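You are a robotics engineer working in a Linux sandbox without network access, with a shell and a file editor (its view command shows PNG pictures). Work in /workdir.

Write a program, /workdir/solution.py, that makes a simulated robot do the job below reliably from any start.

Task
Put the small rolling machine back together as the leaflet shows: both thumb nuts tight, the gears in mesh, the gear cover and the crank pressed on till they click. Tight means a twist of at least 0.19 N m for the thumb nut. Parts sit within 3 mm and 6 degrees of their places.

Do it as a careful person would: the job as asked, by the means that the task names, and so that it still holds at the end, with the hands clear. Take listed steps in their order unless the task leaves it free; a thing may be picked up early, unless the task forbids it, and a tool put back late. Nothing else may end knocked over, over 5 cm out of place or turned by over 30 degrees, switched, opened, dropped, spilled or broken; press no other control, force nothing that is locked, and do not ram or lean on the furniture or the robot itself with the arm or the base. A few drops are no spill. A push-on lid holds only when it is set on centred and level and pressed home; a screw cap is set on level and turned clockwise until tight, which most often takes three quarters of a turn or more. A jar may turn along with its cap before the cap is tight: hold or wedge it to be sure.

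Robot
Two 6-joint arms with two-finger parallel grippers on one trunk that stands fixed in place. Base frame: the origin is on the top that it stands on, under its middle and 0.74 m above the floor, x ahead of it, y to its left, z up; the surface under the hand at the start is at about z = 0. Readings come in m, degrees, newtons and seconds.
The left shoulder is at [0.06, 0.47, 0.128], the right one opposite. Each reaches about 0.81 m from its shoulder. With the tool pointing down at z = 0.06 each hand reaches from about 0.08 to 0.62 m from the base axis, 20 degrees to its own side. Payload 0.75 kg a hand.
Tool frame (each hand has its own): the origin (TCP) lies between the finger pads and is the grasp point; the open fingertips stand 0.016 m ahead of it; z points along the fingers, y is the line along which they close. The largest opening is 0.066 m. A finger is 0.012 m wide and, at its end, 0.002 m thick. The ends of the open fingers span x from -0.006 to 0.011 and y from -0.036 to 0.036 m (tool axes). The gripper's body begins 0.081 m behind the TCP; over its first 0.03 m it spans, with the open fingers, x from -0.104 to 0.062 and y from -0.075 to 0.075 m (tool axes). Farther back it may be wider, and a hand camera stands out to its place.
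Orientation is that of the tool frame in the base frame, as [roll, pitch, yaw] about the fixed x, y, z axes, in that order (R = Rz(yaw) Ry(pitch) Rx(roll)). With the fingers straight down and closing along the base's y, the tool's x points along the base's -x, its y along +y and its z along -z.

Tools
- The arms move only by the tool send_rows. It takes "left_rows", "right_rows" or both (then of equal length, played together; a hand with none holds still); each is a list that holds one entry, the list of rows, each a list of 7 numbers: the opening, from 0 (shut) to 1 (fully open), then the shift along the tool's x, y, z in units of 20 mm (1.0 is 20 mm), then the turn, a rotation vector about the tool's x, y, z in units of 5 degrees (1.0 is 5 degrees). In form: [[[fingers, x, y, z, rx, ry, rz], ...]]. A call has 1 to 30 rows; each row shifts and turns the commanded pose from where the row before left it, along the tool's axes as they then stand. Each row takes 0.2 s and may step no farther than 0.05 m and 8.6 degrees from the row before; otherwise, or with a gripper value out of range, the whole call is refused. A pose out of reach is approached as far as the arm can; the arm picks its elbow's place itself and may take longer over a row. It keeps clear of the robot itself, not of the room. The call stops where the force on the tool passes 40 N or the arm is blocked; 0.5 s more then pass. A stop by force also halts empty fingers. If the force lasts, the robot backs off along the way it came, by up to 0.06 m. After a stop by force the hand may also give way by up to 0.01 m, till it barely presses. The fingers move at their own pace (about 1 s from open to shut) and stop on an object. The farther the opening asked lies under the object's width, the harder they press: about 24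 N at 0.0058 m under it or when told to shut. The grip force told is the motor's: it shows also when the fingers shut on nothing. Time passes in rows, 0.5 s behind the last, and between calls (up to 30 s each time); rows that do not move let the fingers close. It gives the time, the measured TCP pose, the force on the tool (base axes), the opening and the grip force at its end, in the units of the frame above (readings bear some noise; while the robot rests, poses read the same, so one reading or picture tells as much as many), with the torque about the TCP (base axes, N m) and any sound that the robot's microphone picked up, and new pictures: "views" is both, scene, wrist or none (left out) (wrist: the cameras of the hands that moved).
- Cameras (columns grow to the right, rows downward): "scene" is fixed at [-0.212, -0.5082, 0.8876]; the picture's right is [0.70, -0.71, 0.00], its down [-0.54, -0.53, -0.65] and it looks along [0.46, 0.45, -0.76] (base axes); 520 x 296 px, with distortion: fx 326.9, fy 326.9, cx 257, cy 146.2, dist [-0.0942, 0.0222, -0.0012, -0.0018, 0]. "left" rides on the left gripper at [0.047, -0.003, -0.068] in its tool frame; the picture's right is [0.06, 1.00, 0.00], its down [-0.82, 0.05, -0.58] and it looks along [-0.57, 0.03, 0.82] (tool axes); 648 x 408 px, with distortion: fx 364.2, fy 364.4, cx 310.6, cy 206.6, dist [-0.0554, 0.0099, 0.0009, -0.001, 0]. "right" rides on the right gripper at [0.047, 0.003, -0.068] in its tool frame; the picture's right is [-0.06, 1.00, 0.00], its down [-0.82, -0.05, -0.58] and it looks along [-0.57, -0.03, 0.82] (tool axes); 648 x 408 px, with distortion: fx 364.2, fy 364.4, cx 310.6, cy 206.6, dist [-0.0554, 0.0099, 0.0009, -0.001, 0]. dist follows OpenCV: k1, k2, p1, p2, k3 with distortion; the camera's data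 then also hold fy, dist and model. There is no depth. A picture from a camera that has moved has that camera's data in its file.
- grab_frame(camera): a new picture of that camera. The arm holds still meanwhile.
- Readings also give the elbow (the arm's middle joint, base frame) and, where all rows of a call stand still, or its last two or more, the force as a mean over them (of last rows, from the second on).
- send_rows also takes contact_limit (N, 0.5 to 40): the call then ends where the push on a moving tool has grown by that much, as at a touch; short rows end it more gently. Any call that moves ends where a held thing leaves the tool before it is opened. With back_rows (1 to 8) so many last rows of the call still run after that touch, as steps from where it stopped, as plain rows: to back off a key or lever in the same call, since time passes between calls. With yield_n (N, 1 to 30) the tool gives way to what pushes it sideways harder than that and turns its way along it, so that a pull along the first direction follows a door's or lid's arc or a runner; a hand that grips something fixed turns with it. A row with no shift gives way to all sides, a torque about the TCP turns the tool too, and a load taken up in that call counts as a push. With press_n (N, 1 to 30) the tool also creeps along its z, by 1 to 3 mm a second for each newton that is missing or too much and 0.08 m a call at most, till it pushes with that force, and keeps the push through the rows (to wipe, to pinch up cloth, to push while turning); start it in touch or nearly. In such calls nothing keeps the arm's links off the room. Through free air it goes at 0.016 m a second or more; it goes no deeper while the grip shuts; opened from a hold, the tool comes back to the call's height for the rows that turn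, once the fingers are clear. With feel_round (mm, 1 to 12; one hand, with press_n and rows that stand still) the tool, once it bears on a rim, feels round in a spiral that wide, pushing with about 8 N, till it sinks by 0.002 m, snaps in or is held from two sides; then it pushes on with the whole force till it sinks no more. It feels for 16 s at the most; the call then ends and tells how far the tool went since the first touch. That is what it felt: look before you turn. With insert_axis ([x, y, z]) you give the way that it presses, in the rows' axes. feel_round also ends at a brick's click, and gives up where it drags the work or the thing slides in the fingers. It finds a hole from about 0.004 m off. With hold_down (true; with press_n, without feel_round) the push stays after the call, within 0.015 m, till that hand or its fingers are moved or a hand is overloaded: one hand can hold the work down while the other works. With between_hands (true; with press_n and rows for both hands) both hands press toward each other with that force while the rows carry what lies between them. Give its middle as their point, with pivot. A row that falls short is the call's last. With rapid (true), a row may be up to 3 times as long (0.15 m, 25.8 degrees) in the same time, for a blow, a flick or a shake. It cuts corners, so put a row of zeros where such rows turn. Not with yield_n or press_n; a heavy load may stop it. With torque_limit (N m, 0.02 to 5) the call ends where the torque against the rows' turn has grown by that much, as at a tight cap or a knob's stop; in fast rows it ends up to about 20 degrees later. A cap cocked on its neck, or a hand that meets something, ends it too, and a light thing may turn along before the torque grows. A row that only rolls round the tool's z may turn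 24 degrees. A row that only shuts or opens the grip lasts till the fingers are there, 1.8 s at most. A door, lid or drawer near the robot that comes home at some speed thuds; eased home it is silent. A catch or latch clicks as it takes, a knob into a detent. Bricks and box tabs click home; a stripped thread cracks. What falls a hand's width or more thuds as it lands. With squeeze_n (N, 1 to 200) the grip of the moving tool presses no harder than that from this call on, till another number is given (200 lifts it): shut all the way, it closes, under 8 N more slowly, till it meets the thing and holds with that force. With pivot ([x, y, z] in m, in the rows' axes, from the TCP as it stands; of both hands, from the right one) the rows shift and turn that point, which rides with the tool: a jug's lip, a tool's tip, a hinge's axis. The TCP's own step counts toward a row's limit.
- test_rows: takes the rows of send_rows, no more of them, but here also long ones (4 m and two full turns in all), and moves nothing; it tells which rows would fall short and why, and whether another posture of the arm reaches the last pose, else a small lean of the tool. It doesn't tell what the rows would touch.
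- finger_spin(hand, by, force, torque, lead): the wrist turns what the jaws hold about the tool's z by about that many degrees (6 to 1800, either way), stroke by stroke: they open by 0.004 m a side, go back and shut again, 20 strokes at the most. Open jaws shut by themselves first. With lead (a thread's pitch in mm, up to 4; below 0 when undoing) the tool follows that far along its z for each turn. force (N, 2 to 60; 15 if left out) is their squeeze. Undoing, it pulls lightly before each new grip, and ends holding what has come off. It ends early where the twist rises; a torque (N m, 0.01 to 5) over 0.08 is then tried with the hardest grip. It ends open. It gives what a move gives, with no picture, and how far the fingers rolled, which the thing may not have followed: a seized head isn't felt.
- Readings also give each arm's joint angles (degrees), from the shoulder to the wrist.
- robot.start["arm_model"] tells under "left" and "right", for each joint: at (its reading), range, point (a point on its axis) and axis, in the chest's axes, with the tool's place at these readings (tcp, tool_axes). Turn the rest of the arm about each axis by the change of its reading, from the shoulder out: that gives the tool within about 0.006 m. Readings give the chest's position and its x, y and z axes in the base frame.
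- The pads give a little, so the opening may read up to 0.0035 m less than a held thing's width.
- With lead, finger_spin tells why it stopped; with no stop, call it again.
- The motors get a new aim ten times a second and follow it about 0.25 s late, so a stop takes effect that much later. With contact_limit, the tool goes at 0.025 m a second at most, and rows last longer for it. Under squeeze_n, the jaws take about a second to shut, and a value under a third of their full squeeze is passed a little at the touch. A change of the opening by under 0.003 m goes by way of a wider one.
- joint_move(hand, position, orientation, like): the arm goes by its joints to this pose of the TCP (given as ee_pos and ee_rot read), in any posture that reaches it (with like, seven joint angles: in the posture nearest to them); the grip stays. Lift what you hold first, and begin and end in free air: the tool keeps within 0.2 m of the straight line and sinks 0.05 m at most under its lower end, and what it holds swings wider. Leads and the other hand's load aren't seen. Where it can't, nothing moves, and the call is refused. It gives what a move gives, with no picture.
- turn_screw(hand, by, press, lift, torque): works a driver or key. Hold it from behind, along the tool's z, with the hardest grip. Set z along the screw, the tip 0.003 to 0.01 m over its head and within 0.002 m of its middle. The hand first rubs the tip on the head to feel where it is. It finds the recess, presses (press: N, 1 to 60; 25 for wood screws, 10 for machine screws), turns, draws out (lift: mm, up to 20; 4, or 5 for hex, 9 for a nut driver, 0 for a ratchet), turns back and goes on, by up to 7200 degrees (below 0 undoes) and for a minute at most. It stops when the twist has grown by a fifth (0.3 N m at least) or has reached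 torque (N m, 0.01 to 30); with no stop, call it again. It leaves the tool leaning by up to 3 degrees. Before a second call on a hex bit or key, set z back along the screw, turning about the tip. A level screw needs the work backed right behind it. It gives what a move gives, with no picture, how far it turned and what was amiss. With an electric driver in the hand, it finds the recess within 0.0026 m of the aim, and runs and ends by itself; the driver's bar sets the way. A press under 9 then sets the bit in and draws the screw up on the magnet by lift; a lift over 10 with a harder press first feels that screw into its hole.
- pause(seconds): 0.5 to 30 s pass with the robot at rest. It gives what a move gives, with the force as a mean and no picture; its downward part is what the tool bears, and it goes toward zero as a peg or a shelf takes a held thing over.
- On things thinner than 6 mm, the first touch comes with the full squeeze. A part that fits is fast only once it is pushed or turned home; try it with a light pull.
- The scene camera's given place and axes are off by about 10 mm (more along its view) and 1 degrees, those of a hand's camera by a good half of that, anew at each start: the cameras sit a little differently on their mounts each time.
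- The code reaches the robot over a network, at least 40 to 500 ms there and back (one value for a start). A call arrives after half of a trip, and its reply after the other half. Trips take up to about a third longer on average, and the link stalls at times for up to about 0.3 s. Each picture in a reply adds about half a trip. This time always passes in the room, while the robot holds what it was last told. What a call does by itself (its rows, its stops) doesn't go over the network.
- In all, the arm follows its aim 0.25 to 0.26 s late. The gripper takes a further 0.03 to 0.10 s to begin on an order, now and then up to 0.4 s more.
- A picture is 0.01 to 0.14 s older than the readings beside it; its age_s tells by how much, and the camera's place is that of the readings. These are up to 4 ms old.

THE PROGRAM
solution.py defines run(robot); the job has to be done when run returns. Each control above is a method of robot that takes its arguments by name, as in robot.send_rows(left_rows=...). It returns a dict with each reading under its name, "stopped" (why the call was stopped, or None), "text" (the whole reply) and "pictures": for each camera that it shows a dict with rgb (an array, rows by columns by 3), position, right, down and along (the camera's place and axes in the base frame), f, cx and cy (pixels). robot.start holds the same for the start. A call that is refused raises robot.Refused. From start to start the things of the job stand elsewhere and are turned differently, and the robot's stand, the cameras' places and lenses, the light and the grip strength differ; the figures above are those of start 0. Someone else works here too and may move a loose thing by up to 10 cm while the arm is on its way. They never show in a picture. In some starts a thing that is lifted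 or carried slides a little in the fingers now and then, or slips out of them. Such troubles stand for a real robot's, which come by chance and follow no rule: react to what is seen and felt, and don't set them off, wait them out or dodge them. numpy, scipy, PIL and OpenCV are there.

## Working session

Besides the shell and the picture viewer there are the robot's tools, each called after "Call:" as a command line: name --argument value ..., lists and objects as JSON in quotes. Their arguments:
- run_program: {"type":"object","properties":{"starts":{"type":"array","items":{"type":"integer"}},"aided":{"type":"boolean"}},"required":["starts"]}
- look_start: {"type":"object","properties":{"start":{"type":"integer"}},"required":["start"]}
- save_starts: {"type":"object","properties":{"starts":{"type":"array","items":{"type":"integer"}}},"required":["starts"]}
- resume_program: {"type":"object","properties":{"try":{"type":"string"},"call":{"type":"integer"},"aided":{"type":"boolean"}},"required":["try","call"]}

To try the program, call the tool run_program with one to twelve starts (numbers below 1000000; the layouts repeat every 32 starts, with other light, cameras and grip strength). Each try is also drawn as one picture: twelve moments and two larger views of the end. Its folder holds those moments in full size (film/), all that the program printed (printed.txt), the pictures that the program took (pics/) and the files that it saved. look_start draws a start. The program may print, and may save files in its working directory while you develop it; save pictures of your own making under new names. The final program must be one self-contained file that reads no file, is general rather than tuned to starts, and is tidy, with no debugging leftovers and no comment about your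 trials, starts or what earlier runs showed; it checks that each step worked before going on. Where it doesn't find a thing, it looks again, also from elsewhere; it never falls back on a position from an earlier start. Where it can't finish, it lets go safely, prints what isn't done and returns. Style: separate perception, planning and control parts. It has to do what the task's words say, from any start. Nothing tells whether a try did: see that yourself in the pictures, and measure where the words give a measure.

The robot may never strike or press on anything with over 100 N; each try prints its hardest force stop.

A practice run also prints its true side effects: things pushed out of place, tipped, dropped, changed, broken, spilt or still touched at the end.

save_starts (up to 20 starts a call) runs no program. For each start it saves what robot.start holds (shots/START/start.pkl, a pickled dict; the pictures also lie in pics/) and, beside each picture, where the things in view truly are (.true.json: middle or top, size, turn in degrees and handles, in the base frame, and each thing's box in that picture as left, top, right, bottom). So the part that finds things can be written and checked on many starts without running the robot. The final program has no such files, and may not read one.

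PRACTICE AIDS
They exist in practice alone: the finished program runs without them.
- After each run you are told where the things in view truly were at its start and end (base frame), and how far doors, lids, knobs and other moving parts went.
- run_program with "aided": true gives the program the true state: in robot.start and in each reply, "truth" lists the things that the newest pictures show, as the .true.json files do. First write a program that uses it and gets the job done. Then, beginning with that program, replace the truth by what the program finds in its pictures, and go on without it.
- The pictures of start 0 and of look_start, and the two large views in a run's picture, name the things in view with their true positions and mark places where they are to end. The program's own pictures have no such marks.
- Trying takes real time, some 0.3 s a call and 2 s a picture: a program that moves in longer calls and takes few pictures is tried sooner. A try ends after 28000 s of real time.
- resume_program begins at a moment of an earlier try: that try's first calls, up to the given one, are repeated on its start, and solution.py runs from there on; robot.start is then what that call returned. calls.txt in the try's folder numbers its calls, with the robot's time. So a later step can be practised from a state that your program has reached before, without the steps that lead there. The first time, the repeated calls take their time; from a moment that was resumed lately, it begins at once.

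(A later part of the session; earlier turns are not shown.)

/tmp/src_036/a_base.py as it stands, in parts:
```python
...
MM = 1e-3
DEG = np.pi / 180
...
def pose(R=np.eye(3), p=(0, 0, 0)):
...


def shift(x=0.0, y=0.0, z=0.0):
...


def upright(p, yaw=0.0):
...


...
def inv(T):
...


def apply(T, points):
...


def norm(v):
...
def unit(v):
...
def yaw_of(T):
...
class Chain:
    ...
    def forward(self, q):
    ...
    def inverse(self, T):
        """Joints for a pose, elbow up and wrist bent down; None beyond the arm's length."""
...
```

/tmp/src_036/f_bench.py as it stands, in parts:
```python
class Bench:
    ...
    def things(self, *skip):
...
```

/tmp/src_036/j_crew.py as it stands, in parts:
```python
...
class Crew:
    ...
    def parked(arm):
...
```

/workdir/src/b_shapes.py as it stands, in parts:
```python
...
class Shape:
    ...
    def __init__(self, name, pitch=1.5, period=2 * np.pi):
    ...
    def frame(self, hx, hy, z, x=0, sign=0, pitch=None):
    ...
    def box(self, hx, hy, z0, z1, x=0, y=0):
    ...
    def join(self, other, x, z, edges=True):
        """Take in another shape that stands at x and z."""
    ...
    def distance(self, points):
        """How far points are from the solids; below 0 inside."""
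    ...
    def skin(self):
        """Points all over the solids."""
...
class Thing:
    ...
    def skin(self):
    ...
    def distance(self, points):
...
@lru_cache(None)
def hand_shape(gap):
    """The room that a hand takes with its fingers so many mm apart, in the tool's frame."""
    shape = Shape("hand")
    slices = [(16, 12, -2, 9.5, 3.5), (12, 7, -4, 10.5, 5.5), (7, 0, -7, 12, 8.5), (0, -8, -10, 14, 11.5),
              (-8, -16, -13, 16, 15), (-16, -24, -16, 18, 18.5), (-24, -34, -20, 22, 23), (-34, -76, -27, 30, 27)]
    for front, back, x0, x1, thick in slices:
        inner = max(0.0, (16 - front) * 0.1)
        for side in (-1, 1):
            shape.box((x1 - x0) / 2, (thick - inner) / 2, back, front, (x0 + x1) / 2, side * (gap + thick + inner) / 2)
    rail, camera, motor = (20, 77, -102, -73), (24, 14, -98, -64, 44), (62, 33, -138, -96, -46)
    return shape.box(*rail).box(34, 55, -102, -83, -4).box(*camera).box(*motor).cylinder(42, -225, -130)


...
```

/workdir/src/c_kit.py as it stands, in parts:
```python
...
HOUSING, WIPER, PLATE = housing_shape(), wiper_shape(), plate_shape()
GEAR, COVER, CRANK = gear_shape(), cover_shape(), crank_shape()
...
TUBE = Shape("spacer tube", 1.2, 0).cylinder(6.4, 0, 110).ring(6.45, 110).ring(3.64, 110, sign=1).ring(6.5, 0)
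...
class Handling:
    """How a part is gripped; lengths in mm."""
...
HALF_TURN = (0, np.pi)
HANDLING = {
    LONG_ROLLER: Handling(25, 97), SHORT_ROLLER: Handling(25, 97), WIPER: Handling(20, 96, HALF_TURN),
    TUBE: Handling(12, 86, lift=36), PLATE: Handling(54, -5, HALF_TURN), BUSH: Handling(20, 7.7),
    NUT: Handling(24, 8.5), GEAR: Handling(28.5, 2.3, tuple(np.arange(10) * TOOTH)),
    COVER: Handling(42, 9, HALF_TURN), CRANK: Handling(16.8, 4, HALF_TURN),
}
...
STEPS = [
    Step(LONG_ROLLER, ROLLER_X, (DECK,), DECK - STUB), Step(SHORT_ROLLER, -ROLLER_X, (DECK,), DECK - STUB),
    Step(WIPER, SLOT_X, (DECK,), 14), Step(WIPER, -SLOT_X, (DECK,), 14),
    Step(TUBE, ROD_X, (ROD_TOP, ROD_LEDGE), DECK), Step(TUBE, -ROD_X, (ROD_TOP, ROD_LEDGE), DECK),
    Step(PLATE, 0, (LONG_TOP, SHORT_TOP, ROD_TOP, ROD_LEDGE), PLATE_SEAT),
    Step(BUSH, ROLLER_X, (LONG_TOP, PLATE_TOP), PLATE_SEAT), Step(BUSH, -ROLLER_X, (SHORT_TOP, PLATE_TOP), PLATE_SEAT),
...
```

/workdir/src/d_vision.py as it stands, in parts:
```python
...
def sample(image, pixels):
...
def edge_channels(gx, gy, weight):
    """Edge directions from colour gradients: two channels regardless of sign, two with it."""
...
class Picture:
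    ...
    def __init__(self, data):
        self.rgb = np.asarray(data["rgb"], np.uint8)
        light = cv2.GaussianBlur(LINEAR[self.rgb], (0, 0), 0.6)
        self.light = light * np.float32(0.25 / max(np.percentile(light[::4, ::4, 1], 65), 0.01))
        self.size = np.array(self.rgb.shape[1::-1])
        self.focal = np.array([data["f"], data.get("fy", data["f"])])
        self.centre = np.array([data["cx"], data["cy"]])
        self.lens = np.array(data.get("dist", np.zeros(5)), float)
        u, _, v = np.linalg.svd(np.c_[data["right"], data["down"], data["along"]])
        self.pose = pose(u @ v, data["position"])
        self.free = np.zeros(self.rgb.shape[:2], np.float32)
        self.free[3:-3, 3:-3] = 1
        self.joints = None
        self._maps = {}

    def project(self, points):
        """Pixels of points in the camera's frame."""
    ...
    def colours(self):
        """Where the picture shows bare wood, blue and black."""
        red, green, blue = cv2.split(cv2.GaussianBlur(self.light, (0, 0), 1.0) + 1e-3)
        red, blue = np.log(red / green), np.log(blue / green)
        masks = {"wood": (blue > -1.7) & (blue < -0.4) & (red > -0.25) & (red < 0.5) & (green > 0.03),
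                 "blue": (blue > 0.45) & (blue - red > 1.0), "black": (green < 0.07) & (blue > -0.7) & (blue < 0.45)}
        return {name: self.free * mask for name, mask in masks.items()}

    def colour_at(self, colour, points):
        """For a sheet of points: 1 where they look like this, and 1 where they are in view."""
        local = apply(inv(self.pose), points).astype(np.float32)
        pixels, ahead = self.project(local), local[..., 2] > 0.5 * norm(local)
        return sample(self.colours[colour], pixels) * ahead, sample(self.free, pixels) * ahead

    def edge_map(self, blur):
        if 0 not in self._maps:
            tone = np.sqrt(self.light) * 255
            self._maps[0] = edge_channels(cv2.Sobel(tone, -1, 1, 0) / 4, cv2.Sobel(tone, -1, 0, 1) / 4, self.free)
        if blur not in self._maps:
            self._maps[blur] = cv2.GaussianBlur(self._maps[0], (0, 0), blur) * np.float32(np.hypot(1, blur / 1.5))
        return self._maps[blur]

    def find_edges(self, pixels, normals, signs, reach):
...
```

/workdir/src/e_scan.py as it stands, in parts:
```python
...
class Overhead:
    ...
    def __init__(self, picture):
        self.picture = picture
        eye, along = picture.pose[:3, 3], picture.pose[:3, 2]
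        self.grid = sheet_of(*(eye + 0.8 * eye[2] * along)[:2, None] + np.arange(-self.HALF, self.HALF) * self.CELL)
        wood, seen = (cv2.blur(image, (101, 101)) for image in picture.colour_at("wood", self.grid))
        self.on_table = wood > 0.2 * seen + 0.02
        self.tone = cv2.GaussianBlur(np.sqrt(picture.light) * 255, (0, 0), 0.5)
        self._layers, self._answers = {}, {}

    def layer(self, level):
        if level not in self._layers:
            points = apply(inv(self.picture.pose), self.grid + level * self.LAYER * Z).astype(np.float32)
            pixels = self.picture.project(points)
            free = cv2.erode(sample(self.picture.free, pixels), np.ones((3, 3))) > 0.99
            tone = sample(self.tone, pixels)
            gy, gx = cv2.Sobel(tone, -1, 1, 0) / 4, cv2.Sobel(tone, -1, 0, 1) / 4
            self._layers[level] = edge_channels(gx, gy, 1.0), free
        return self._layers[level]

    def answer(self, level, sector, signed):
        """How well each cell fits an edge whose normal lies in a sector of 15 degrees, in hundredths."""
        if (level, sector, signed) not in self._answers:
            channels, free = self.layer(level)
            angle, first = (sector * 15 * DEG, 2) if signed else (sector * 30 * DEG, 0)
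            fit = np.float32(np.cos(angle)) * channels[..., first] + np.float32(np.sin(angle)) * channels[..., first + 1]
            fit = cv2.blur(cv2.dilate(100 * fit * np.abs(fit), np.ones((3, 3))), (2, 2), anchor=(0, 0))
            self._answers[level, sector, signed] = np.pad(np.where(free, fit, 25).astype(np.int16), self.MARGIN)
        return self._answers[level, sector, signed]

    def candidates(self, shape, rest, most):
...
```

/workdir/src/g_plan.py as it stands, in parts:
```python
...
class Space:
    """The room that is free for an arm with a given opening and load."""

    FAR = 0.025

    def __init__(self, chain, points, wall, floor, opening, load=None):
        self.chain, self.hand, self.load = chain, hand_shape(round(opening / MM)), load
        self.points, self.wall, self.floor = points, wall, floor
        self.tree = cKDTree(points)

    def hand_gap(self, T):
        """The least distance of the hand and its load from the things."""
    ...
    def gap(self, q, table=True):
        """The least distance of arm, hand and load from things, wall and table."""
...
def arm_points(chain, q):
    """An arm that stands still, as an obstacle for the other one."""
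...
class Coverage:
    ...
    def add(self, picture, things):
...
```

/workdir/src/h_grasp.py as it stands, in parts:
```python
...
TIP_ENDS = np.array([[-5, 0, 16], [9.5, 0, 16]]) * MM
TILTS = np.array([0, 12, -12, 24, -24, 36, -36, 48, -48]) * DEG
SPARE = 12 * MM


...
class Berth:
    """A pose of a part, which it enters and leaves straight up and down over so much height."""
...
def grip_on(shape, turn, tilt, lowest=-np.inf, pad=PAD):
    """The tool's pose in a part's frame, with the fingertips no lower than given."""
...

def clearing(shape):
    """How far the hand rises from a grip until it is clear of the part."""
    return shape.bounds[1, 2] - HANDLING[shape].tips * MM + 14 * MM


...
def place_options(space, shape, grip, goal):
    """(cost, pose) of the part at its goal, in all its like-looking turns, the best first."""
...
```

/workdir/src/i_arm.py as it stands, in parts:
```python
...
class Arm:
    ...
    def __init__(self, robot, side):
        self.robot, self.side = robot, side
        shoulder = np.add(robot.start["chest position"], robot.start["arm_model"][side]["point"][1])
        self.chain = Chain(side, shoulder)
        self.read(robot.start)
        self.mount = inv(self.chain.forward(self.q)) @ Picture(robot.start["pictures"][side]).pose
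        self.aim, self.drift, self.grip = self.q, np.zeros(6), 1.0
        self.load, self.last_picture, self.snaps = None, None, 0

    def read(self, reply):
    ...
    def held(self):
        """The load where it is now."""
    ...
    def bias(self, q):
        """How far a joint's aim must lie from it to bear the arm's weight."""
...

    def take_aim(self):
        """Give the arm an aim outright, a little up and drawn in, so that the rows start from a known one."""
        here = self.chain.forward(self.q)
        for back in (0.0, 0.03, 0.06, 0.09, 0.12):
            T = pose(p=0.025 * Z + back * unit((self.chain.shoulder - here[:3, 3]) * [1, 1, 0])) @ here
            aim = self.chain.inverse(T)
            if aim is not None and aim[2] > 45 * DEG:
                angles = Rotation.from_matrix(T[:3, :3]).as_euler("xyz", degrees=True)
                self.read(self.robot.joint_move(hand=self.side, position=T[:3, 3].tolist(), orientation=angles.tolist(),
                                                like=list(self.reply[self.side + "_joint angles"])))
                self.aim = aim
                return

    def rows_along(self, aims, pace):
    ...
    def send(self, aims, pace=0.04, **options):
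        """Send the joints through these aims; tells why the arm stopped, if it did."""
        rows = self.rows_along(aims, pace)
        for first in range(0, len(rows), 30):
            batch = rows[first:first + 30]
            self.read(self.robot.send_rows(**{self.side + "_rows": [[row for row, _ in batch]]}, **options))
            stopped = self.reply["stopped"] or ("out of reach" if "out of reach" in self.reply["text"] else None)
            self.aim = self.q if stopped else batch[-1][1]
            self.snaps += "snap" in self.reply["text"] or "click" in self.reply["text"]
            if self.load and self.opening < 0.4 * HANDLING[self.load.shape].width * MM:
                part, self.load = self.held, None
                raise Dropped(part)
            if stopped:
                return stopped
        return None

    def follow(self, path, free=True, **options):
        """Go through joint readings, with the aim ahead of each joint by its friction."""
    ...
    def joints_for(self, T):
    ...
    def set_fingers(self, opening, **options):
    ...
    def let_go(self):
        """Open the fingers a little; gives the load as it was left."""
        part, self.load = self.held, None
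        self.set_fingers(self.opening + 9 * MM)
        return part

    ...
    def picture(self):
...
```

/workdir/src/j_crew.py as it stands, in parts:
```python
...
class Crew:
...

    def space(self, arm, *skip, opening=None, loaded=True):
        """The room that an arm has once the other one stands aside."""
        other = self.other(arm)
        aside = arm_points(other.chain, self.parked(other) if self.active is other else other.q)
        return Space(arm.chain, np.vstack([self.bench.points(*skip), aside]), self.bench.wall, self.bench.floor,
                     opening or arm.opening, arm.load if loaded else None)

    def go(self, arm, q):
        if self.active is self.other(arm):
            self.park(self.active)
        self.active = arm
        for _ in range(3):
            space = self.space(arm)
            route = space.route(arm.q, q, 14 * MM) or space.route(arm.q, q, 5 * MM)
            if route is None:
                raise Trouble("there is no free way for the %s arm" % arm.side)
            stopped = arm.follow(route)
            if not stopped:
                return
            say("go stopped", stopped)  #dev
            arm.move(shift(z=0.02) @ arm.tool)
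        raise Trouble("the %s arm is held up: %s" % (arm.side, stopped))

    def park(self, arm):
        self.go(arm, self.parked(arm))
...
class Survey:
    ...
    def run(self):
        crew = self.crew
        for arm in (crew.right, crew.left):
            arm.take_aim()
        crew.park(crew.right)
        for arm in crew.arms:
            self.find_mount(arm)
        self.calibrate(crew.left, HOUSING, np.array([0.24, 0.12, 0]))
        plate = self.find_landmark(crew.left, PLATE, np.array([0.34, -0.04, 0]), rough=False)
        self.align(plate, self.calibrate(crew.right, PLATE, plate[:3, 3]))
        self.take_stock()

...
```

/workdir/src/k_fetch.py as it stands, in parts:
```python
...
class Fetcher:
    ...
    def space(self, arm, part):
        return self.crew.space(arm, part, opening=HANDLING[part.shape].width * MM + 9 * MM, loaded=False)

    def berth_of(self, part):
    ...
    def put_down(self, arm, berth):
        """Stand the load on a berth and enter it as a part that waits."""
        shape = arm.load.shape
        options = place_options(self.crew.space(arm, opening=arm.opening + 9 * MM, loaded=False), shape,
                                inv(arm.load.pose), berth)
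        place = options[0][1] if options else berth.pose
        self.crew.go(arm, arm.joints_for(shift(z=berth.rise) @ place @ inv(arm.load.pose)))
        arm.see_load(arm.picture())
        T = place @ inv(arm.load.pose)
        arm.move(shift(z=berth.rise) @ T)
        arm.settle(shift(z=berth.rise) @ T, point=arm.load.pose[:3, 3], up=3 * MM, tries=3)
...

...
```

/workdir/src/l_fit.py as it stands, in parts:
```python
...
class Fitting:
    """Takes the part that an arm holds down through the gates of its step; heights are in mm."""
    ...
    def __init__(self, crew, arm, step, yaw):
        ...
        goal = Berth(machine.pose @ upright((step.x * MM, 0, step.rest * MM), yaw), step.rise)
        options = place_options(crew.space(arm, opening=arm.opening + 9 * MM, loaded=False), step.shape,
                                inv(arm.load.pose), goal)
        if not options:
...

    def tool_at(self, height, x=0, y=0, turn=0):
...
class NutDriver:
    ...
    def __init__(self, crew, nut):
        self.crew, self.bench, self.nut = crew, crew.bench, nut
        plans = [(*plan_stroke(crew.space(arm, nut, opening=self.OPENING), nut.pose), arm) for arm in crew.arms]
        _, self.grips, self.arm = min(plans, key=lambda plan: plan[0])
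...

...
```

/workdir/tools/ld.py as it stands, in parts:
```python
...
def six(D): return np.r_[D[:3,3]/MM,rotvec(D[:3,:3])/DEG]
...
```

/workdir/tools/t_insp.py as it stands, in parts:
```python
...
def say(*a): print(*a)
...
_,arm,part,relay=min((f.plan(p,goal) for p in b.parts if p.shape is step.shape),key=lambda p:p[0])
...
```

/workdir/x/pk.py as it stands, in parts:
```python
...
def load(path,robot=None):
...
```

```bash
cd /workdir; cat > /tmp/a.py <<'E'
exec(open('/workdir/tools/ld.py').read())
job,n,truth=load('runs/037_start2/state_149.gz');crew=job.crew;b=job.bench;step=STEPS[3];f=job.fetcher
print(six(b.machine.pose),six(b.rack.pose))
goal=Berth(b.machine.pose@upright((step.x*MM,0,step.rest*MM),0),step.rise)
part=[p for p in b.parts if p.shape is WIPER][0];sp=f.space(crew.left,part);src=f.berth_of(part)
for tilt in TILTS:
  for turn in HALF_TURN:
    g=grip_on(WIPER,turn,tilt);o=[]
    for T in (src.pose,goal.pose,goal.pose@upright((0,0,0),np.pi)):
        q=sp.chain.joints_for(T@g);q2=sp.chain.joints_for(shift(z=.04)@T@g)
        o.append('--' if q is None or q2 is None else '%s gap %.1f'%((q/DEG).round(0),sp.gap(q,False)/MM))
    print(round(tilt/DEG),round(turn/DEG),o)
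E
python /tmp/a.py; python tools/fits.py 037_start2 3 1 0 49 50 51 2>&1 | tail -3
```

```text
[198.35 122.11  -0.82   0.39   0.03 -75.35] [ 195.74  336.55    0.     -0.     -0.   -100.96]
0 0 ['[ 53. -34. 143.  -4.  71. -51.] gap -59.4', '[ 70.   1. 110.  -5.  69.  -9.] gap 5.2', '--']
0 180 ['[ 53. -35. 143.  -4.  71. 129.] gap -59.7', '--', '[ 70.   1. 110.  -5.  69.  -9.] gap 5.2']
12 0 ['[ 63. -27. 139. -12.  77. -39.] gap -39.9', '[ 70.   9. 100.  -6.  82.  -8.] gap 4.5', '--']
12 180 ['[ 39. -40. 147.   7.  68. 111.] gap -51.0', '--', '[ 70.   9. 100.  -6.  82.  -8.] gap 4.5']
-12 0 ['[ 39. -40. 146.   7.  68. -68.] gap -52.3', '[ 69.  -7. 119.  -3.  56. -11.] gap 7.2', '--']
-12 180 ['[ 62. -27. 139. -12.  77. 141.] gap -41.4', '--', '[ 69.  -7. 119.  -3.  56. -11.] gap 7.2']
24 0 ['[ 70. -19. 135. -17.  84. -31.] gap -4.8', '[71. 17. 91. -7. 95. -7.] gap 4.4', '[ 67. -13. 129.   1.  41. 165.] gap 5.0']
24 180 ['[ 22. -42. 150.  21.  70.  90.] gap -8.3', '[ 67. -13. 129.   1.  41. 165.] gap 5.0', '[71. 17. 91. -7. 95. -7.] gap 4.4']
-24 0 ['[ 22. -43. 150.  21.  70. -89.] gap -11.0', '[ 67. -13. 128.   1.  41. -15.] gap 7.7', '--']
-24 180 ['[ 69. -19. 135. -17.  84. 149.] gap -7.1', '--', '[ 67. -13. 128.   1.  41. -15.] gap 7.7']
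36 0 ['[ 74. -10. 132. -21.  90. -26.] gap 15.7', '[ 71.  25.  83.  -8. 107.  -7.] gap 2.8', '[ 65. -19. 138.  10.  26. 156.] gap -3.9']
36 180 ['[  4. -40. 154.  32.  75.  69.] gap 25.0', '[ 65. -19. 138.  10.  26. 156.] gap -3.9', '[ 71.  25.  83.  -8. 107.  -7.] gap 2.8']
-36 0 ['[   5.  -41.  153.   32.   76. -110.] gap 25.0', '[ 65. -18. 137.  10.  26. -24.] gap -3.7', '--']
-36 180 ['[ 74. -11. 132. -21.  91. 154.] gap 15.7', '--', '[ 65. -18. 137.  10.  26. -24.] gap -3.7']
48 0 ['[ 77.  -2. 129. -23.  96. -22.] gap 13.1', '--', '--']
48 180 ['[ -9. -34. 157.  40.  82.  51.] gap 25.0', '--', '--']
-48 0 ['[  -9.  -34.  156.   40.   82. -128.] gap 25.0', '[ 64. -22. 146.  43.  12. -57.] gap -17.2', '--']
-48 180 ['[ 77.  -2. 129. -23.  97. 158.] gap 12.0', '--', '[ 64. -22. 146.  43.  12. -57.] gap -17.2']
```

View /workdir/v/a.png

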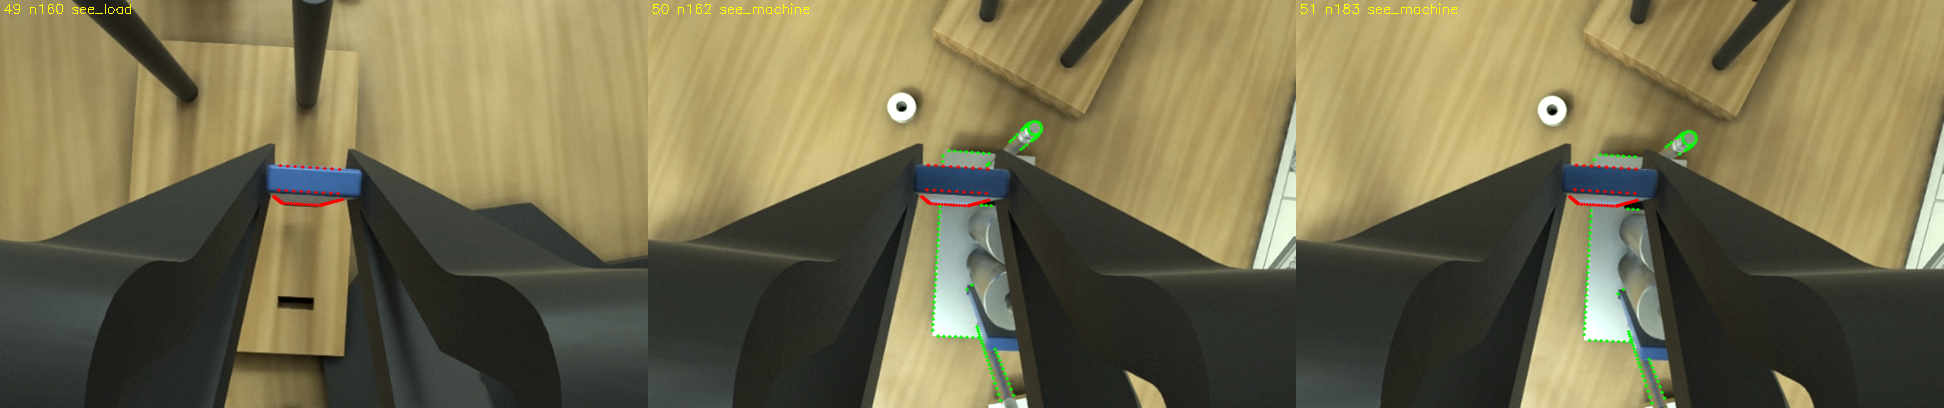

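```bash
cd /workdir; cat > /tmp/a.py <<'E'
exec(open('/workdir/tools/ld.py').read())
job,n,truth=load('runs/037_start2/state_204.gz');crew=job.crew;b=job.bench;step=STEPS[3];arm=crew.left
F=Fitting.__new__(Fitting);F.arm=arm;F.bench=b;F.step=step;F.yaw=yaw_of(inv(b.machine.pose)@arm.held.pose).round(0) 
F.yaw=round(yaw_of(inv(b.machine.pose)@arm.held.pose)/np.pi)*np.pi
T=F.tool_at(27.5);print(six(arm.load.pose),arm.chain.joints_for(T)/DEG)
H=hand_shape(20)
for t in b.things():
    P=apply(inv(T),t.skin);d=H.distance(P);i=d.argmin()
    if d[i]<.06: print(t.shape.name,round(d[i]/MM,1),P[i]/MM,t.skin[i]/MM)
P=apply(inv(T),b.clutter);d=H.distance(P);i=d.argmin();print(d[i]/MM)
for t in b.parts:
    if t.shape is TUBE: print(apply(inv(T),apply(t.pose,[0,0,.11]))/MM)
E
python /tmp/a.py; ls runs/037_start2 runs/037_start2/film
```

```text
[-60.44   0.46  90.59 170.62   0.22  56.81] [ 71.22  25.16  80.9   -7.64 110.19  -6.84]
machine -0.3 [-7.68 11.88 -4.23] [205.41 141.25 134.59]
203.41486426553112
[88.45 58.23 74.7 ]
[110.27  -3.72  91.46]
runs/037_start2:
calls.txt
film
film.png
log.txt
pics
printed.txt
shots.pkl
solution.py
state_123.gz
state_149.gz
state_204.gz
state_72.gz
state_97.gz

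runs/037_start2/film:
00_0s.png
01_23s.png
02_44s.png
03_68s.png
04_101s.png
05_122s.png
06_164s.png
07_195s.png
08_269s.png
09_333s.png
10_392s.png
11_474s.png
```

```bash
cd /workdir; cat tools/feas.py; python - <<'E'
import json,glob
for f in glob.glob('/workdir/shots/2/pics/*.true.json'):
    d=json.load(open(f));print(f)
    for t in (d if isinstance(d,list) else d.get('things',d)): print('  ',t.get('name'),t.get('centre'),t.get('size'),t.get('yaw'))
E
for d in runs/03[1-7]*; do f=$(ls $d/state_*.gz 2>/dev/null | sort -t_ -k3 -n | head -1); [ -n "$f" ] && echo $f; done
```

```text
exec(open('/workdir/tools/ld.py').read())
SH={s.name:s for s in HANDLING}|{HOUSING.name:HOUSING}
def world(s):
    T=json.load(open(f'shots/{s}/pics/000_scene.true.json'))['things']
    for f in('left','right'):
        for t in json.load(open(f'shots/{s}/pics/000_{f}.true.json'))['things']:
            if not any(u['name']==t['name'] and u['centre']==t['centre'] for u in T): T.append(t)
    th=[Thing(SH[t['name']],upright([*t['centre'][:2],t['foot_top_z'][0]],t['yaw']*DEG)@shift(-.0327*(t['name']=='crank'))) for t in T if t['name'] in SH]
    inr=[t for t in th if t.shape in(LONG_ROLLER,SHORT_ROLLER,WIPER,TUBE)]
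    c=np.mean([t.pose[:3,3] for t in inr],0)*[1,1,0]
    return th+[Thing(RACK,upright(c,yaw_of(inr[0].pose))),Thing(MAST,np.eye(4)),Thing(FOOT,shift(.06,.47)),Thing(FOOT,shift(.06,-.47)),Thing(LEAFLET,shift(.47,.108))]
if __name__=='__main__':
  for s in range(int(sys.argv[1]),int(sys.argv[2])):
    th=world(s);H=[t for t in th if t.shape is HOUSING][0];done=[];o=[];t0=time.time();ch=[Chain('left',[.06,.47,.128]),Chain('right',[.06,-.47,.128])]
    for st in STEPS:
        ps=[t for t in th if t.shape is st.shape and t not in done];place=H.pose@shift(st.x*MM,0,st.seat*MM)
        if not ps: o.append('  ?  ');continue
        p=ps[0];r=None;others=[t for t in th if t is not p];rise=(st.start-st.seat+8)*MM
        for c in ch:
            sp=Space(c,others,HANDLING[st.shape].width*MM+SPARE*.7);r=plan_grip(sp,p,place,rise,TILTS if st.shape is not NUT else [0])
            if r: o.append(f"{'LR'[c.sign<0]}{np.arcsin(-r[1][2,0]*-1)/DEG:+3.0f}{'*' if r[0]>2 else ' '}");break
        if not r:
            pk=[any(pick_options(Space(c,others,HANDLING[st.shape].width*MM+SPARE*.7),p,t) for t in TILTS) for c in ch]
            pl=[any(place_options(Space(c,others,HANDLING[st.shape].width*MM+SPARE*.7),place,st.shape,grip_on(st.shape,0,t),rise) for t in (TILTS if st.shape is not NUT else [0])) for c in ch]
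            o.append(''.join(a if k else '.' for a,k in zip('lr',pk))+'>'+''.join(a if k else '.' for a,k in zip('lr',pl)))
        p.pose=place;done.append(p)
    print(f'{s:2d} r={norm(H.pose[:2,3]-[.06,.47]):.2f}',*o,f'{time.time()-t0:.0f}s',flush=True)
/workdir/shots/2/pics/000_scene.true.json
   end housing [0.201, 0.124, 0.078] [0.132, 0.066, 0.156] -76.0
   long roller [0.244, 0.393, 0.093] [0.025, 0.025, 0.168] -101.0
   short roller [0.232, 0.334, 0.085] [0.025, 0.025, 0.152] -101.0
   side plate [0.295, -0.035, 0.015] [0.132, 0.054, 0.006] -64.0
   blue wiper [0.175, 0.406, 0.066] [0.006, 0.02, 0.12] -101.0
   spacer tube [0.221, 0.275, 0.075] [0.013, 0.012, 0.11] -101.0
   nylon bush [0.112, 0.203, 0.007] [0.021, 0.02, 0.014] 27.0
   blue wiper [0.164, 0.348, 0.066] [0.006, 0.02, 0.12] -101.0
   spacer tube [0.152, 0.289, 0.075] [0.013, 0.012, 0.11] -101.0
   nylon bush [0.361, 0.118, 0.007] [0.021, 0.02, 0.014] 30.0
   brass gear [0.295, 0.089, 0.005] [0.03, 0.029, 0.01] 68.0
   thumb nut [0.447, -0.123, 0.009] [0.025, 0.024, 0.017] 163.0
   thumb nut [0.304, -0.206, 0.009] [0.025, 0.024, 0.017] -78.0
   gear cover [0.093, -0.082, 0.013] [0.068, 0.042, 0.026] -85.0
   crank [0.217, 0.501, 0.018] [0.083, 0.018, 0.036] -154.0
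   clear barrel [0.24, -0.51, 0.056] [0.039, 0.037, 0.111] -90.0
/workdir/shots/2/pics/000_right.true.json
   end housing [0.201, 0.124, 0.078] [0.132, 0.066, 0.156] -76.0
   long roller [0.244, 0.393, 0.093] [0.025, 0.025, 0.168] -101.0
   short roller [0.232, 0.334, 0.085] [0.025, 0.025, 0.152] -101.0
   side plate [0.295, -0.035, 0.015] [0.132, 0.054, 0.006] -64.0
   blue wiper [0.175, 0.406, 0.066] [0.006, 0.02, 0.12] -101.0
   spacer tube [0.221, 0.275, 0.075] [0.013, 0.012, 0.11] -101.0
   nylon bush [0.112, 0.203, 0.007] [0.021, 0.02, 0.014] 27.0
   blue wiper [0.164, 0.348, 0.066] [0.006, 0.02, 0.12] -101.0
   spacer tube [0.152, 0.289, 0.075] [0.013, 0.012, 0.11] -101.0
   nylon bush [0.361, 0.118, 0.007] [0.021, 0.02, 0.014] 30.0
   brass gear [0.295, 0.089, 0.005] [0.03, 0.029, 0.01] 68.0
   thumb nut [0.447, -0.123, 0.009] [0.025, 0.024, 0.017] 163.0
   thumb nut [0.304, -0.206, 0.009] [0.025, 0.024, 0.017] -78.0
   gear cover [0.093, -0.082, 0.013] [0.068, 0.042, 0.026] -85.0
   crank [0.217, 0.501, 0.018] [0.083, 0.018, 0.036] -154.0
   clear barrel [0.24, -0.51, 0.056] [0.039, 0.037, 0.111] -90.0
/workdir/shots/2/pics/000_left.true.json
   end housing [0.201, 0.124, 0.078] [0.132, 0.066, 0.156] -76.0
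   long roller [0.244, 0.393, 0.093] [0.025, 0.025, 0.168] -101.0
   short roller [0.232, 0.334, 0.085] [0.025, 0.025, 0.152] -101.0
   side plate [0.295, -0.035, 0.015] [0.132, 0.054, 0.006] -64.0
   blue wiper [0.175, 0.406, 0.066] [0.006, 0.02, 0.12] -101.0
   spacer tube [0.221, 0.275, 0.075] [0.013, 0.012, 0.11] -101.0
   nylon bush [0.112, 0.203, 0.007] [0.021, 0.02, 0.014] 27.0
   blue wiper [0.164, 0.348, 0.066] [0.006, 0.02, 0.12] -101.0
   spacer tube [0.152, 0.289, 0.075] [0.013, 0.012, 0.11] -101.0
   nylon bush [0.361, 0.118, 0.007] [0.021, 0.02, 0.014] 30.0
   brass gear [0.295, 0.089, 0.005] [0.03, 0.029, 0.01] 68.0
   thumb nut [0.447, -0.123, 0.009] [0.025, 0.024, 0.017] 163.0
   thumb nut [0.304, -0.206, 0.009] [0.025, 0.024, 0.017] -78.0
   gear cover [0.093, -0.082, 0.013] [0.068, 0.042, 0.026] -85.0
   crank [0.217, 0.501, 0.018] [0.083, 0.018, 0.036] -154.0
   clear barrel [0.24, -0.51, 0.056] [0.039, 0.037, 0.111] -90.0
runs/032_start19/state_66.gz
runs/033_start17/state_67.gz
runs/033_start3/state_65.gz
runs/034_start17/state_67.gz
runs/034_start3/state_65.gz
runs/036_start17/state_67.gz
runs/036_start3/state_65.gz
runs/037_start1/state_65.gz
runs/037_start2/state_72.gz
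runs/037_start3/state_65.gz
runs/037_start5/state_61.gz
runs/037_start6/state_65.gz
runs/037_start7/state_67.gz
runs/037_start9/state_77.gz
```

```bash
cd /workdir; cat > tools/moved.py <<'E'
# things whose true place changed between pictures while no hand was near them
exec(open('/workdir/tools/ld.py').read())
for d in sorted(sum((glob.glob('/workdir/runs/%s*'%a) for a in sys.argv[1:]),[])):
    try: S=pickle.load(open(d+'/shots.pkl','rb'))
    except Exception as e: continue
    known={};out=[];H=None
    for s in S:
        for t in s['truth']:
            if 'centre' not in t: continue
            c=np.array(t['centre']);k=known.setdefault(t['name'],[])
            if t['name']=='end housing':
                if H is not None and norm(H-c)>.008: out.append('housing %s@%d'%((c-H)/MM,s['n']))
                H=c;continue
            if any(norm(c-o)<.008 for o,_ in k): continue
            free=norm(c-s['tool'][:3,3])>.12 and (H is None or norm((c-H)[:2])>.07)
            k.append((c,s['n']))
            if len(k)>(2 if t['name'] in('brass gear','nylon bush','thumb nut','blue wiper','spacer tube') else 1) and free and c[1]>-.36 and t['name'] in [x.name for x in HANDLING]: out.append('%s %s tilt %s@%d'%(t['name'],c,t.get('tilt'),s['n']))
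    print(d[14:],len(S),'; '.join(out)[:400])
E
python tools/moved.py 03
```

```text
030_start17 14 
031_start0 26 
031_start11 0 
031_start12 24 
031_start19 25 
031_start22 23 
031_start24 25 
031_start26 25 
031_start3 0 
031_start31 24 
031_start9 0 
032_start19 30 
032_start3 18 
033_start17 46 
033_start3 46 
034_start17 83 
034_start3 45 
036_start17 140 
036_start3 79 
037_start1 126 
037_start2 54 
037_start3 130 
037_start5 143 brass gear [ 0.43 -0.09  0.01] tilt 0@662
037_start6 119 
037_start7 70 
037_start9 60 housing [83. 87.  0.]@223; spacer tube [0.29 0.32 0.07] tilt 0@223; thumb nut [0.23 0.29 0.01] tilt 0@223
038_start5 6 
```

```bash
cd /workdir; awk '$1>=615 && $1<=632' runs/036_start17/log.txt | cut -c1-170; python - <<'E'
exec(open('/workdir/tools/ld.py').read())
for f in glob.glob('/workdir/shots/17/pics/*.true.json'):
    print([t['centre'] for t in json.load(open(f))['things'] if 'gear'==t['name'][-4:]])
S=pickle.load(open('runs/036_start17/shots.pkl','rb'));seen=set()
for s in S:
    for t in s['truth']:
        if t['name']=='brass gear' and tuple(t['centre']) not in seen: seen.add(tuple(t['centre']));print(s['n'],t['centre'],t['yaw'],s['tool'][:3,3])
job,n,tr=load('runs/036_start17/state_67.gz');print([six(p.pose) for p in job.bench.parts if p.shape is GEAR])
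E
```

```text
615    # send_rows stopped in row 3 (left hand): the torque grew by the amount asked; the commanded pose is now the measured one
615   stroke 6 stopped in row 3 (left hand): the torque grew by the amount asked; the commanded pose is now the measured one [-0.03  0.03 -0.1 ] [0.2 0.9 0.1] 0.0229
618 STATE step 11 brass gear clock 1120 wall 879 cpu 32
618 plans brass gear ['1.1', '6.2']
618 plans brass gear ['3.1', '4.8', '2.9']
621    loc 112 sees brass gear 0.08 105 [ 6.4  2.6  0.1 -0.   0.  -3.2]
621 MISSING brass gear
627 sweep left 0.632
627 FOUND brass gear [343.78  82.5   -0.61  -0.06   0.03   2.12]
627 plans brass gear ['3.1', '4.8', '2.9']
627 plans brass gear ['0.9', '6.1']
630    loc 116 sees brass gear 0.9 105 [ 0.9  0.8  0.   0.  -0.  -0.2]
[[0.43, 0.116, 0.005], [0.34, -0.15, 0.005]]
[[0.43, 0.116, 0.005], [0.34, -0.15, 0.005]]
[[0.43, 0.116, 0.005], [0.34, -0.15, 0.005]]
5 [0.43, 0.116, 0.005] -71.0 [0.28 0.31 0.37]
5 [0.34, -0.15, 0.005] 96.0 [0.28 0.31 0.37]
621 [0.342, 0.082, 0.005] -70.0 [0.41 0.12 0.08]
640 [0.341, 0.084, 0.027] -71.0 [0.35 0.08 0.04]
642 [0.248, 0.127, 0.194] -132.0 [0.25 0.12 0.21]
655 [0.253, 0.131, 0.155] -128.0 [0.23 0.16 0.24]
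668 [0.339, -0.148, 0.023] 96.0 [ 0.34 -0.14  0.04]
670 [0.248, 0.164, 0.177] 73.0 [0.25 0.17 0.19]
686 [0.253, 0.157, 0.155] 75.0 [0.23 0.19 0.24]
[array([433.55, 116.48,   0.  ,   0.  ,   0.  ,   0.47]), array([ 342.67, -150.7 ,    0.  ,    0.  ,    0.  ,   23.88])]
```

```bash
cd /workdir; awk '$1>=650 && $1<=663' runs/037_start5/log.txt | cut -c1-220; sed -n '655,662p' runs/037_start5/calls.txt | cut -c1-200; echo; grep -h "trk.*see_load" runs/03[67]*/log.txt | python -c "
import sys,re
for l in sys.stdin:
    n=[float(x) for x in re.findall(r'-?\d+\.\d*',l)]
    if abs(n[3])>1.8 or abs(n[1])>2 or abs(n[5])>1.5 or abs(n[4])>1.5: print(l.strip()[:100])
" | head -50
```

```text
651    loc 120 sees brass gear 1.0 105 [-0.6 -3.7 -1.9  0.1  0.1  0.2]
654    loc 121 sees brass gear 0.82 105 [-1.2  1.4  1.   0.   0.  -0.4]
657 pick left brass gear tilt 12 [-0.19  0.17  0.06  0.01 -0.23  0.17] open 0.028 23.0 [-0.1 -0.1  4.3]
659    trk 122 see_load brass gear 0.59 96 [-0.3  0.3 -1.1 -0.  -0.6  0.2]
659 inspection [0. 0. 0.] doubt 0.08 n 252 cost 0.31
660    # send_rows stopped in row 10 (left hand): the held thing left the tool; the commanded pose is now the measured one
660 DROPPED brass gear [407.76 -74.13 188.16]
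655 1492.8 s send_rows
656 1494.2 s send_rows
657 1496.2 s send_rows
658 1498.3 s send_rows
659 1499.5 s send_rows
660 1503.8 s send_rows
661 1506.0 s send_rows
662 1507.3 s send_rows

308    trk 64 see_load side plate 0.92 111 [ 0.1 -0.   0.1 -0.  -1.6  0.1]
633    trk 108 see_load brass gear 0.75 95 [-0.6 -1.4 -2.1  0.4 -0.2  0.2]
394    trk 83 see_load thumb nut 0.91 76 [-0.4  0.2 -0.   2.   1.9 -0. ]
637    trk 118 see_load brass gear 0.74 92 [-0.4  1.8  2.  -0.5 -0.2  0.3]
696    trk 128 see_load crank 0.75 108 [-1.6  0.3  1.7 -0.1  3.3 -0.5]
296    trk 67 see_load side plate 0.87 105 [-0.1 -0.   0.1 -0.1  2.1 -0. ]
329    trk 74 see_load nylon bush 0.83 71 [-0.   0.4 -0.4  2.9  0.6 -0. ]
385    trk 82 see_load nylon bush 0.76 73 [-1.3  0.4  1.1  1.1  4.6 -0. ]
527    trk 103 see_load thumb nut 0.84 74 [-0.4  0.3  0.2  1.8  1.5 -0. ]
79    trk 32 see_load long roller 0.92 133 [-0.  -0.1 -3.4 -0.1  0.1 -0. ]
157    trk 46 see_load blue wiper 0.96 74 [-0.4  1.  -2.   0.5  0.6  0.1]
492    trk 99 see_load thumb nut 0.88 77 [-0.1 -0.3 -0.1 -1.8  0.9 -0. ]
```

```bash
cd /workdir; python - <<'E'
import re
def sub(path, old, new, count=1):
    s=open(path).read()
    assert s.count(old)>=1, (path, old)
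    assert count!=1 or s.count(old)==1, (path, old, s.count(old))
    open(path,'w').write(s.replace(old,new))

# hand sweep
sub('src/b_shapes.py','''def hand_shape(gap):
    """The room that a hand takes with its fingers so many mm apart, in the tool's frame."""''','''def hand_shape(gap, sweep=0):
    """The room that a hand takes with its fingers so many mm apart and opening by so many more, in the tool's frame."""''')
sub('src/b_shapes.py','''        inner = max(0.0, (16 - front) * 0.1)
        for side in (-1, 1):
            shape.box((x1 - x0) / 2, (thick - inner) / 2, back, front, (x0 + x1) / 2, side * (gap + thick + inner) / 2)''',
'''        inner, outer = gap / 2 + (16 - front) * 0.1, (gap + sweep) / 2 + thick
        for side in (-1, 1):
            shape.box((x1 - x0) / 2, (outer - inner) / 2, back, front, (x0 + x1) / 2, side * (outer + inner) / 2)''')
sub('src/g_plan.py','''    """The room that is free for an arm with a given opening and load."""''','''    """The room that is free for an arm with a given hand and load."""''')
sub('src/g_plan.py','''    def __init__(self, chain, points, wall, floor, opening, load=None):
        self.chain, self.hand, self.load = chain, hand_shape(round(opening / MM)), load''','''    def __init__(self, chain, points, wall, floor, hand, load):
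        self.chain, self.hand, self.load = chain, hand, load''')
sub('src/j_crew.py','''    def space(self, arm, *skip, opening=None, loaded=True):
        """The room that an arm has once the other one stands aside."""
        other = self.other(arm)
        aside = arm_points(other.chain, self.parked(other) if self.active is other else other.q)
        return Space(arm.chain, np.vstack([self.bench.points(*skip), aside]), self.bench.wall, self.bench.floor,
                     opening or arm.opening, arm.load if loaded else None)
''','''    def space(self, arm, *skip, hand=None):
        """The room that an arm has once the other one stands aside: as it is, or with this bare hand."""
        other = self.other(arm)
        aside = arm_points(other.chain, self.parked(other) if self.active is other else other.q)
        return Space(arm.chain, np.vstack([self.bench.points(*skip), aside]), self.bench.wall, self.bench.floor,
                     hand or hand_shape(round(arm.opening / MM)), None if hand else arm.load)
''')
sub('src/k_fetch.py','''self.crew.space(arm, part, opening=HANDLING[part.shape].width * MM + 9 * MM, loaded=False)''','''self.crew.space(arm, part, hand=hand_on(part.shape))''')
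sub('src/k_fetch.py','''        options = place_options(self.crew.space(arm, opening=arm.opening + 9 * MM, loaded=False), shape,
                                inv(arm.load.pose), berth)''','''        options = place_options(self.crew.space(arm, hand=hand_on(shape)), shape, inv(arm.load.pose), berth)''')
sub('src/l_fit.py','''        options = place_options(crew.space(arm, opening=arm.opening + 9 * MM, loaded=False), step.shape,
                                inv(arm.load.pose), goal)''','''        options = place_options(crew.space(arm, hand=hand_on(step.shape)), step.shape, inv(arm.load.pose), goal)''')
sub('src/l_fit.py','''crew.space(arm, nut, opening=self.OPENING)''','''crew.space(arm, nut, hand=hand_shape(24, 7))''')
sub('src/h_grasp.py','''TILTS = np.array([0, 12, -12, 24, -24, 36, -36, 48, -48]) * DEG
SPARE = 12 * MM
''','''TILTS = np.array([0] + [sign * tilt for tilt in (9, 18, 24, 30, 36, 42, 50) for sign in (1, -1)]) * DEG
SPARE, RELEASE = 12 * MM, 9 * MM
''')
sub('src/h_grasp.py','''def clearing(shape):''','''def hand_on(shape):
    """The room that a hand takes as it holds a part and lets go of it."""
    return hand_shape(HANDLING[shape].width, RELEASE / MM)


def clearing(shape):''')
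sub('src/i_arm.py','self.set_fingers(self.opening + 9 * MM)','self.set_fingers(self.opening + RELEASE)')

# aim
sub('src/i_arm.py','''        self.aim, self.drift, self.grip = self.q, np.zeros(6), 1.0
''','''        self.aim, self.aim_known, self.drift, self.grip = self.q, False, np.zeros(6), 1.0
''')
sub('src/i_arm.py','''    def take_aim(self):
        """Give the arm an aim outright, a little up and drawn in, so that the rows start from a known one."""
        here''','''    def take_aim(self, aim):
        """Give the arm an aim outright, so that the rows go on from a known one."""
        T = self.chain.forward(aim)
        angles = Rotation.from_matrix(T[:3, :3]).as_euler("xyz", degrees=True)
        self.read(self.robot.joint_move(hand=self.side, position=T[:3, 3].tolist(), orientation=angles.tolist(),
                                        like=list(self.reply[self.side + "_joint angles"])))
        self.aim, self.aim_known, self.drift = aim, True, np.zeros(6)

    def draw_in(self):
        """Take a first aim, a little up and with the elbow well bent."""
        here''')
sub('src/i_arm.py','''            T = pose(p=0.025 * Z + back * unit((self.chain.shoulder - here[:3, 3]) * [1, 1, 0])) @ here
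            aim = self.chain.inverse(T)
            if aim is not None and aim[2] > 45 * DEG:
                angles = Rotation.from_matrix(T[:3, :3]).as_euler("xyz", degrees=True)
                self.read(self.robot.joint_move(hand=self.side, position=T[:3, 3].tolist(), orientation=angles.tolist(),
                                                like=list(self.reply[self.side + "_joint angles"])))
                self.aim = aim
                return
''','''            inward = unit((self.chain.shoulder - here[:3, 3]) * [1, 1, 0])
            aim = self.chain.inverse(pose(p=0.025 * Z + back * inward) @ here)
            if aim is not None and aim[2] > 45 * DEG:
                return self.take_aim(aim)
''')
sub('src/i_arm.py','''            self.aim = self.q if stopped else batch[-1][1]
''','''            self.aim, self.aim_known = (self.q, False) if stopped else (batch[-1][1], self.aim_known)
''')
sub('src/j_crew.py','arm.take_aim()','arm.draw_in()')
sub('src/j_crew.py','''            stopped = arm.follow(route)
            if not stopped:
                return
''','''            stopped = arm.follow(route)
            if not stopped:
                if not arm.aim_known and not arm.load and space.gap(q) > 15 * MM:
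                    before = arm.q  #dev
                    arm.take_aim(q + arm.bias(q) - arm.drift)
                    say("retook aim", (before - q) / DEG, (arm.q - q) / DEG)  #dev
                return
''')

# memory
sub('src/d_vision.py','''        self.joints = None
        self._maps = {}
''','''        self.joints = None
''')
sub('src/d_vision.py','''    def edge_map(self, blur):
        if 0 not in self._maps:
            tone = np.sqrt(self.light) * 255
            self._maps[0] = edge_channels(cv2.Sobel(tone, -1, 1, 0) / 4, cv2.Sobel(tone, -1, 0, 1) / 4, self.free)
        if blur not in self._maps:
            self._maps[blur] = cv2.GaussianBlur(self._maps[0], (0, 0), blur) * np.float32(np.hypot(1, blur / 1.5))
        return self._maps[blur]
''','''    @lru_cache(6)
    def edge_map(self, blur):
        if blur:
            return cv2.GaussianBlur(self.edge_map(0), (0, 0), blur) * np.float32(np.hypot(1, blur / 1.5))
        tone = np.sqrt(self.light) * 255
        return edge_channels(cv2.Sobel(tone, -1, 1, 0) / 4, cv2.Sobel(tone, -1, 0, 1) / 4, self.free)
''')
sub('src/d_vision.py','''        return {name: self.free * mask for name, mask in masks.items()}''','''        return {name: mask & (self.free > 0) for name, mask in masks.items()}''')
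sub('src/d_vision.py','''        return sample(self.colours[colour], pixels) * ahead, sample(self.free, pixels) * ahead''','''        return sample(np.float32(self.colours[colour]), pixels) * ahead, sample(self.free, pixels) * ahead''')
sub('src/e_scan.py','''        self._layers, self._answers = {}, {}

    def layer(self, level):
        if level not in self._layers:
            points = apply(inv(self.picture.pose), self.grid + level * self.LAYER * Z).astype(np.float32)
            pixels = self.picture.project(points)
            free = cv2.erode(sample(self.picture.free, pixels), np.ones((3, 3))) > 0.99
            tone = sample(self.tone, pixels)
            gy, gx = cv2.Sobel(tone, -1, 1, 0) / 4, cv2.Sobel(tone, -1, 0, 1) / 4
            self._layers[level] = edge_channels(gx, gy, 1.0), free
        return self._layers[level]

    def answer(self, level, sector, signed):
        """How well each cell fits an edge whose normal lies in a sector of 15 degrees, in hundredths."""
        if (level, sector, signed) not in self._answers:
            channels, free = self.layer(level)
            angle, first = (sector * 15 * DEG, 2) if signed else (sector * 30 * DEG, 0)
            fit = np.float32(np.cos(angle)) * channels[..., first] + np.float32(np.sin(angle)) * channels[..., first + 1]
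            fit = cv2.blur(cv2.dilate(100 * fit * np.abs(fit), np.ones((3, 3))), (2, 2), anchor=(0, 0))
            self._answers[level, sector, signed] = np.pad(np.where(free, fit, 25).astype(np.int16), self.MARGIN)
        return self._answers[level, sector, signed]
''','''
    @lru_cache(10)
    def layer(self, level):
        points = apply(inv(self.picture.pose), self.grid + level * self.LAYER * Z).astype(np.float32)
        pixels = self.picture.project(points)
        free = cv2.erode(sample(self.picture.free, pixels), np.ones((3, 3))) > 0.99
        tone = sample(self.tone, pixels)
        gy, gx = cv2.Sobel(tone, -1, 1, 0) / 4, cv2.Sobel(tone, -1, 0, 1) / 4
        return edge_channels(gx, gy, 1.0), free

    @lru_cache(100)
    def answer(self, level, sector, signed):
        """How well each cell fits an edge whose normal lies in a sector of 15 degrees, in hundredths."""
        channels, free = self.layer(level)
        angle, first = (sector * 15 * DEG, 2) if signed else (sector * 30 * DEG, 0)
        fit = np.float32(np.cos(angle)) * channels[..., first] + np.float32(np.sin(angle)) * channels[..., first + 1]
        fit = cv2.blur(cv2.dilate(100 * fit * np.abs(fit), np.ones((3, 3))), (2, 2), anchor=(0, 0))
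        return np.pad(np.where(free, fit, 25).astype(np.int16), self.MARGIN)
''')
E
python tools/t_insp.py runs/037_start2/state_149.gz; python - <<'E'
exec(open('/workdir/tools/ld.py').read())
for d in sorted(glob.glob('runs/03[67]*')):
    f=sorted(glob.glob(d+'/state_*.gz'),key=lambda s:int(s.split('_')[-1][:-3]))
    if f: print(d,load(f[0])[0].bench.wall)
E
```

```text
plans blue wiper ['inf', 'inf']
runs/036_start17 0.6320000000000012
runs/036_start3 0.5800000000000012
runs/037_start1 0.5760000000000012
runs/037_start2 0.5800000000000012
runs/037_start3 0.5800000000000012
runs/037_start5 0.6800000000000013
runs/037_start6 0.5840000000000012
runs/037_start7 0.5760000000000012
runs/037_start9 0.5720000000000012Traceback (most recent call last):
  File "/workdir/tools/t_insp.py", line 7, in <module>
    c,grip=plan_grip(f.space(arm,part),step.shape,f.berth_of(part),relay or goal);print(arm.side,c,np.arcsin(grip[2,0])/DEG,relay and six(relay.pose),time.time()-t)
                     ~~~~~~~^^^^^^^^^^
  File "<string>", line 1871, in space
  File "<string>", line 1642, in space
AttributeError: 'NoneType' object has no attribute 'chain'
```

```bash
cd /workdir; cat > /tmp/a.py <<'E'
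exec(open('/workdir/tools/ld.py').read())
job,n,truth=load('runs/037_start2/state_149.gz');crew=job.crew;b=job.bench;step=STEPS[3];f=job.fetcher
goal=Berth(b.machine.pose@upright((step.x*MM,0,step.rest*MM),0),step.rise)
part=[p for p in b.parts if p.shape is WIPER][0];sp=f.space(crew.left,part);src=f.berth_of(part)
for tips in (96,104,108):
 HANDLING[WIPER]=Handling(20,tips,HALF_TURN);print('tips',tips)
 for tilt in TILTS[5:11]:
  for turn in HALF_TURN:
    g=grip_on(WIPER,turn,tilt);o=[]
    for T in (src.pose,goal.pose,goal.pose@upright((0,0,0),np.pi)):
        q=sp.chain.joints_for(T@g);q2=sp.chain.joints_for(shift(z=.04)@T@g)
        o.append('--' if q is None or q2 is None else 'gap %.1f %.1f hand %.1f'%(sp.gap(q,False)/MM,sp.gap(q2,False)/MM,sp.hand_gap(T@g)/MM))
    if turn==0: print(round(tilt/DEG),round(turn/DEG),o)
E
python /tmp/a.py
```

```text
tips 96
24 0 ['gap -4.8 -19.5 hand 18.9', 'gap -0.1 9.0 hand -0.1', 'gap 1.7 6.8 hand 1.7']
-24 0 ['gap -11.0 -14.0 hand 25.0', 'gap 4.5 7.9 hand 4.5', '--']
30 0 ['gap 15.6 -0.8 hand 15.6', 'gap -0.1 8.3 hand -0.1', 'gap 1.7 -7.8 hand 1.7']
-30 0 ['gap 18.3 16.3 hand 25.0', 'gap 4.1 -6.9 hand 4.1', '--']
36 0 ['gap 12.2 19.0 hand 12.2', 'gap -0.1 7.8 hand -0.1', 'gap -3.9 -20.4 hand 1.8']
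-36 0 ['gap 25.0 25.0 hand 25.0', 'gap -3.7 -19.8 hand 3.5', '--']
tips 104
24 0 ['gap -8.3 -21.6 hand 23.7', 'gap -0.1 10.6 hand -0.1', 'gap 1.8 4.8 hand 1.8']
-24 0 ['gap -11.8 -14.3 hand 25.0', 'gap 4.4 6.0 hand 4.4', '--']
30 0 ['gap 12.0 -3.4 hand 19.4', 'gap -0.1 10.0 hand -0.1', 'gap 1.9 -10.0 hand 1.9']
-30 0 ['gap 17.8 16.0 hand 25.0', 'gap 4.0 -9.0 hand 4.0', '--']
36 0 ['gap 15.8 16.0 hand 15.8', 'gap -0.1 9.6 hand -0.1', 'gap -7.7 -22.8 hand 1.7']
-36 0 ['gap 25.0 25.0 hand 25.0', 'gap -7.5 -22.1 hand 4.0', '--']
tips 108
24 0 ['gap -9.9 -22.6 hand 25.0', 'gap 0.6 12.1 hand 0.6', 'gap 1.7 3.9 hand 1.7']
-24 0 ['gap -12.2 -14.4 hand 25.0', 'gap 4.5 5.1 hand 4.5', '--']
30 0 ['gap 10.2 -4.6 hand 22.2', 'gap -0.1 12.0 hand -0.1', 'gap 1.7 -11.0 hand 1.7']
-30 0 ['gap 17.5 15.9 hand 25.0', 'gap 2.5 -10.0 hand 4.1', '--']
36 0 ['gap 18.0 14.6 hand 18.0', 'gap -0.1 11.3 hand -0.1', 'gap -9.5 -23.9 hand 1.8']
-36 0 ['gap 25.0 25.0 hand 25.0', 'gap -9.3 -23.2 hand 3.5', '--']
```

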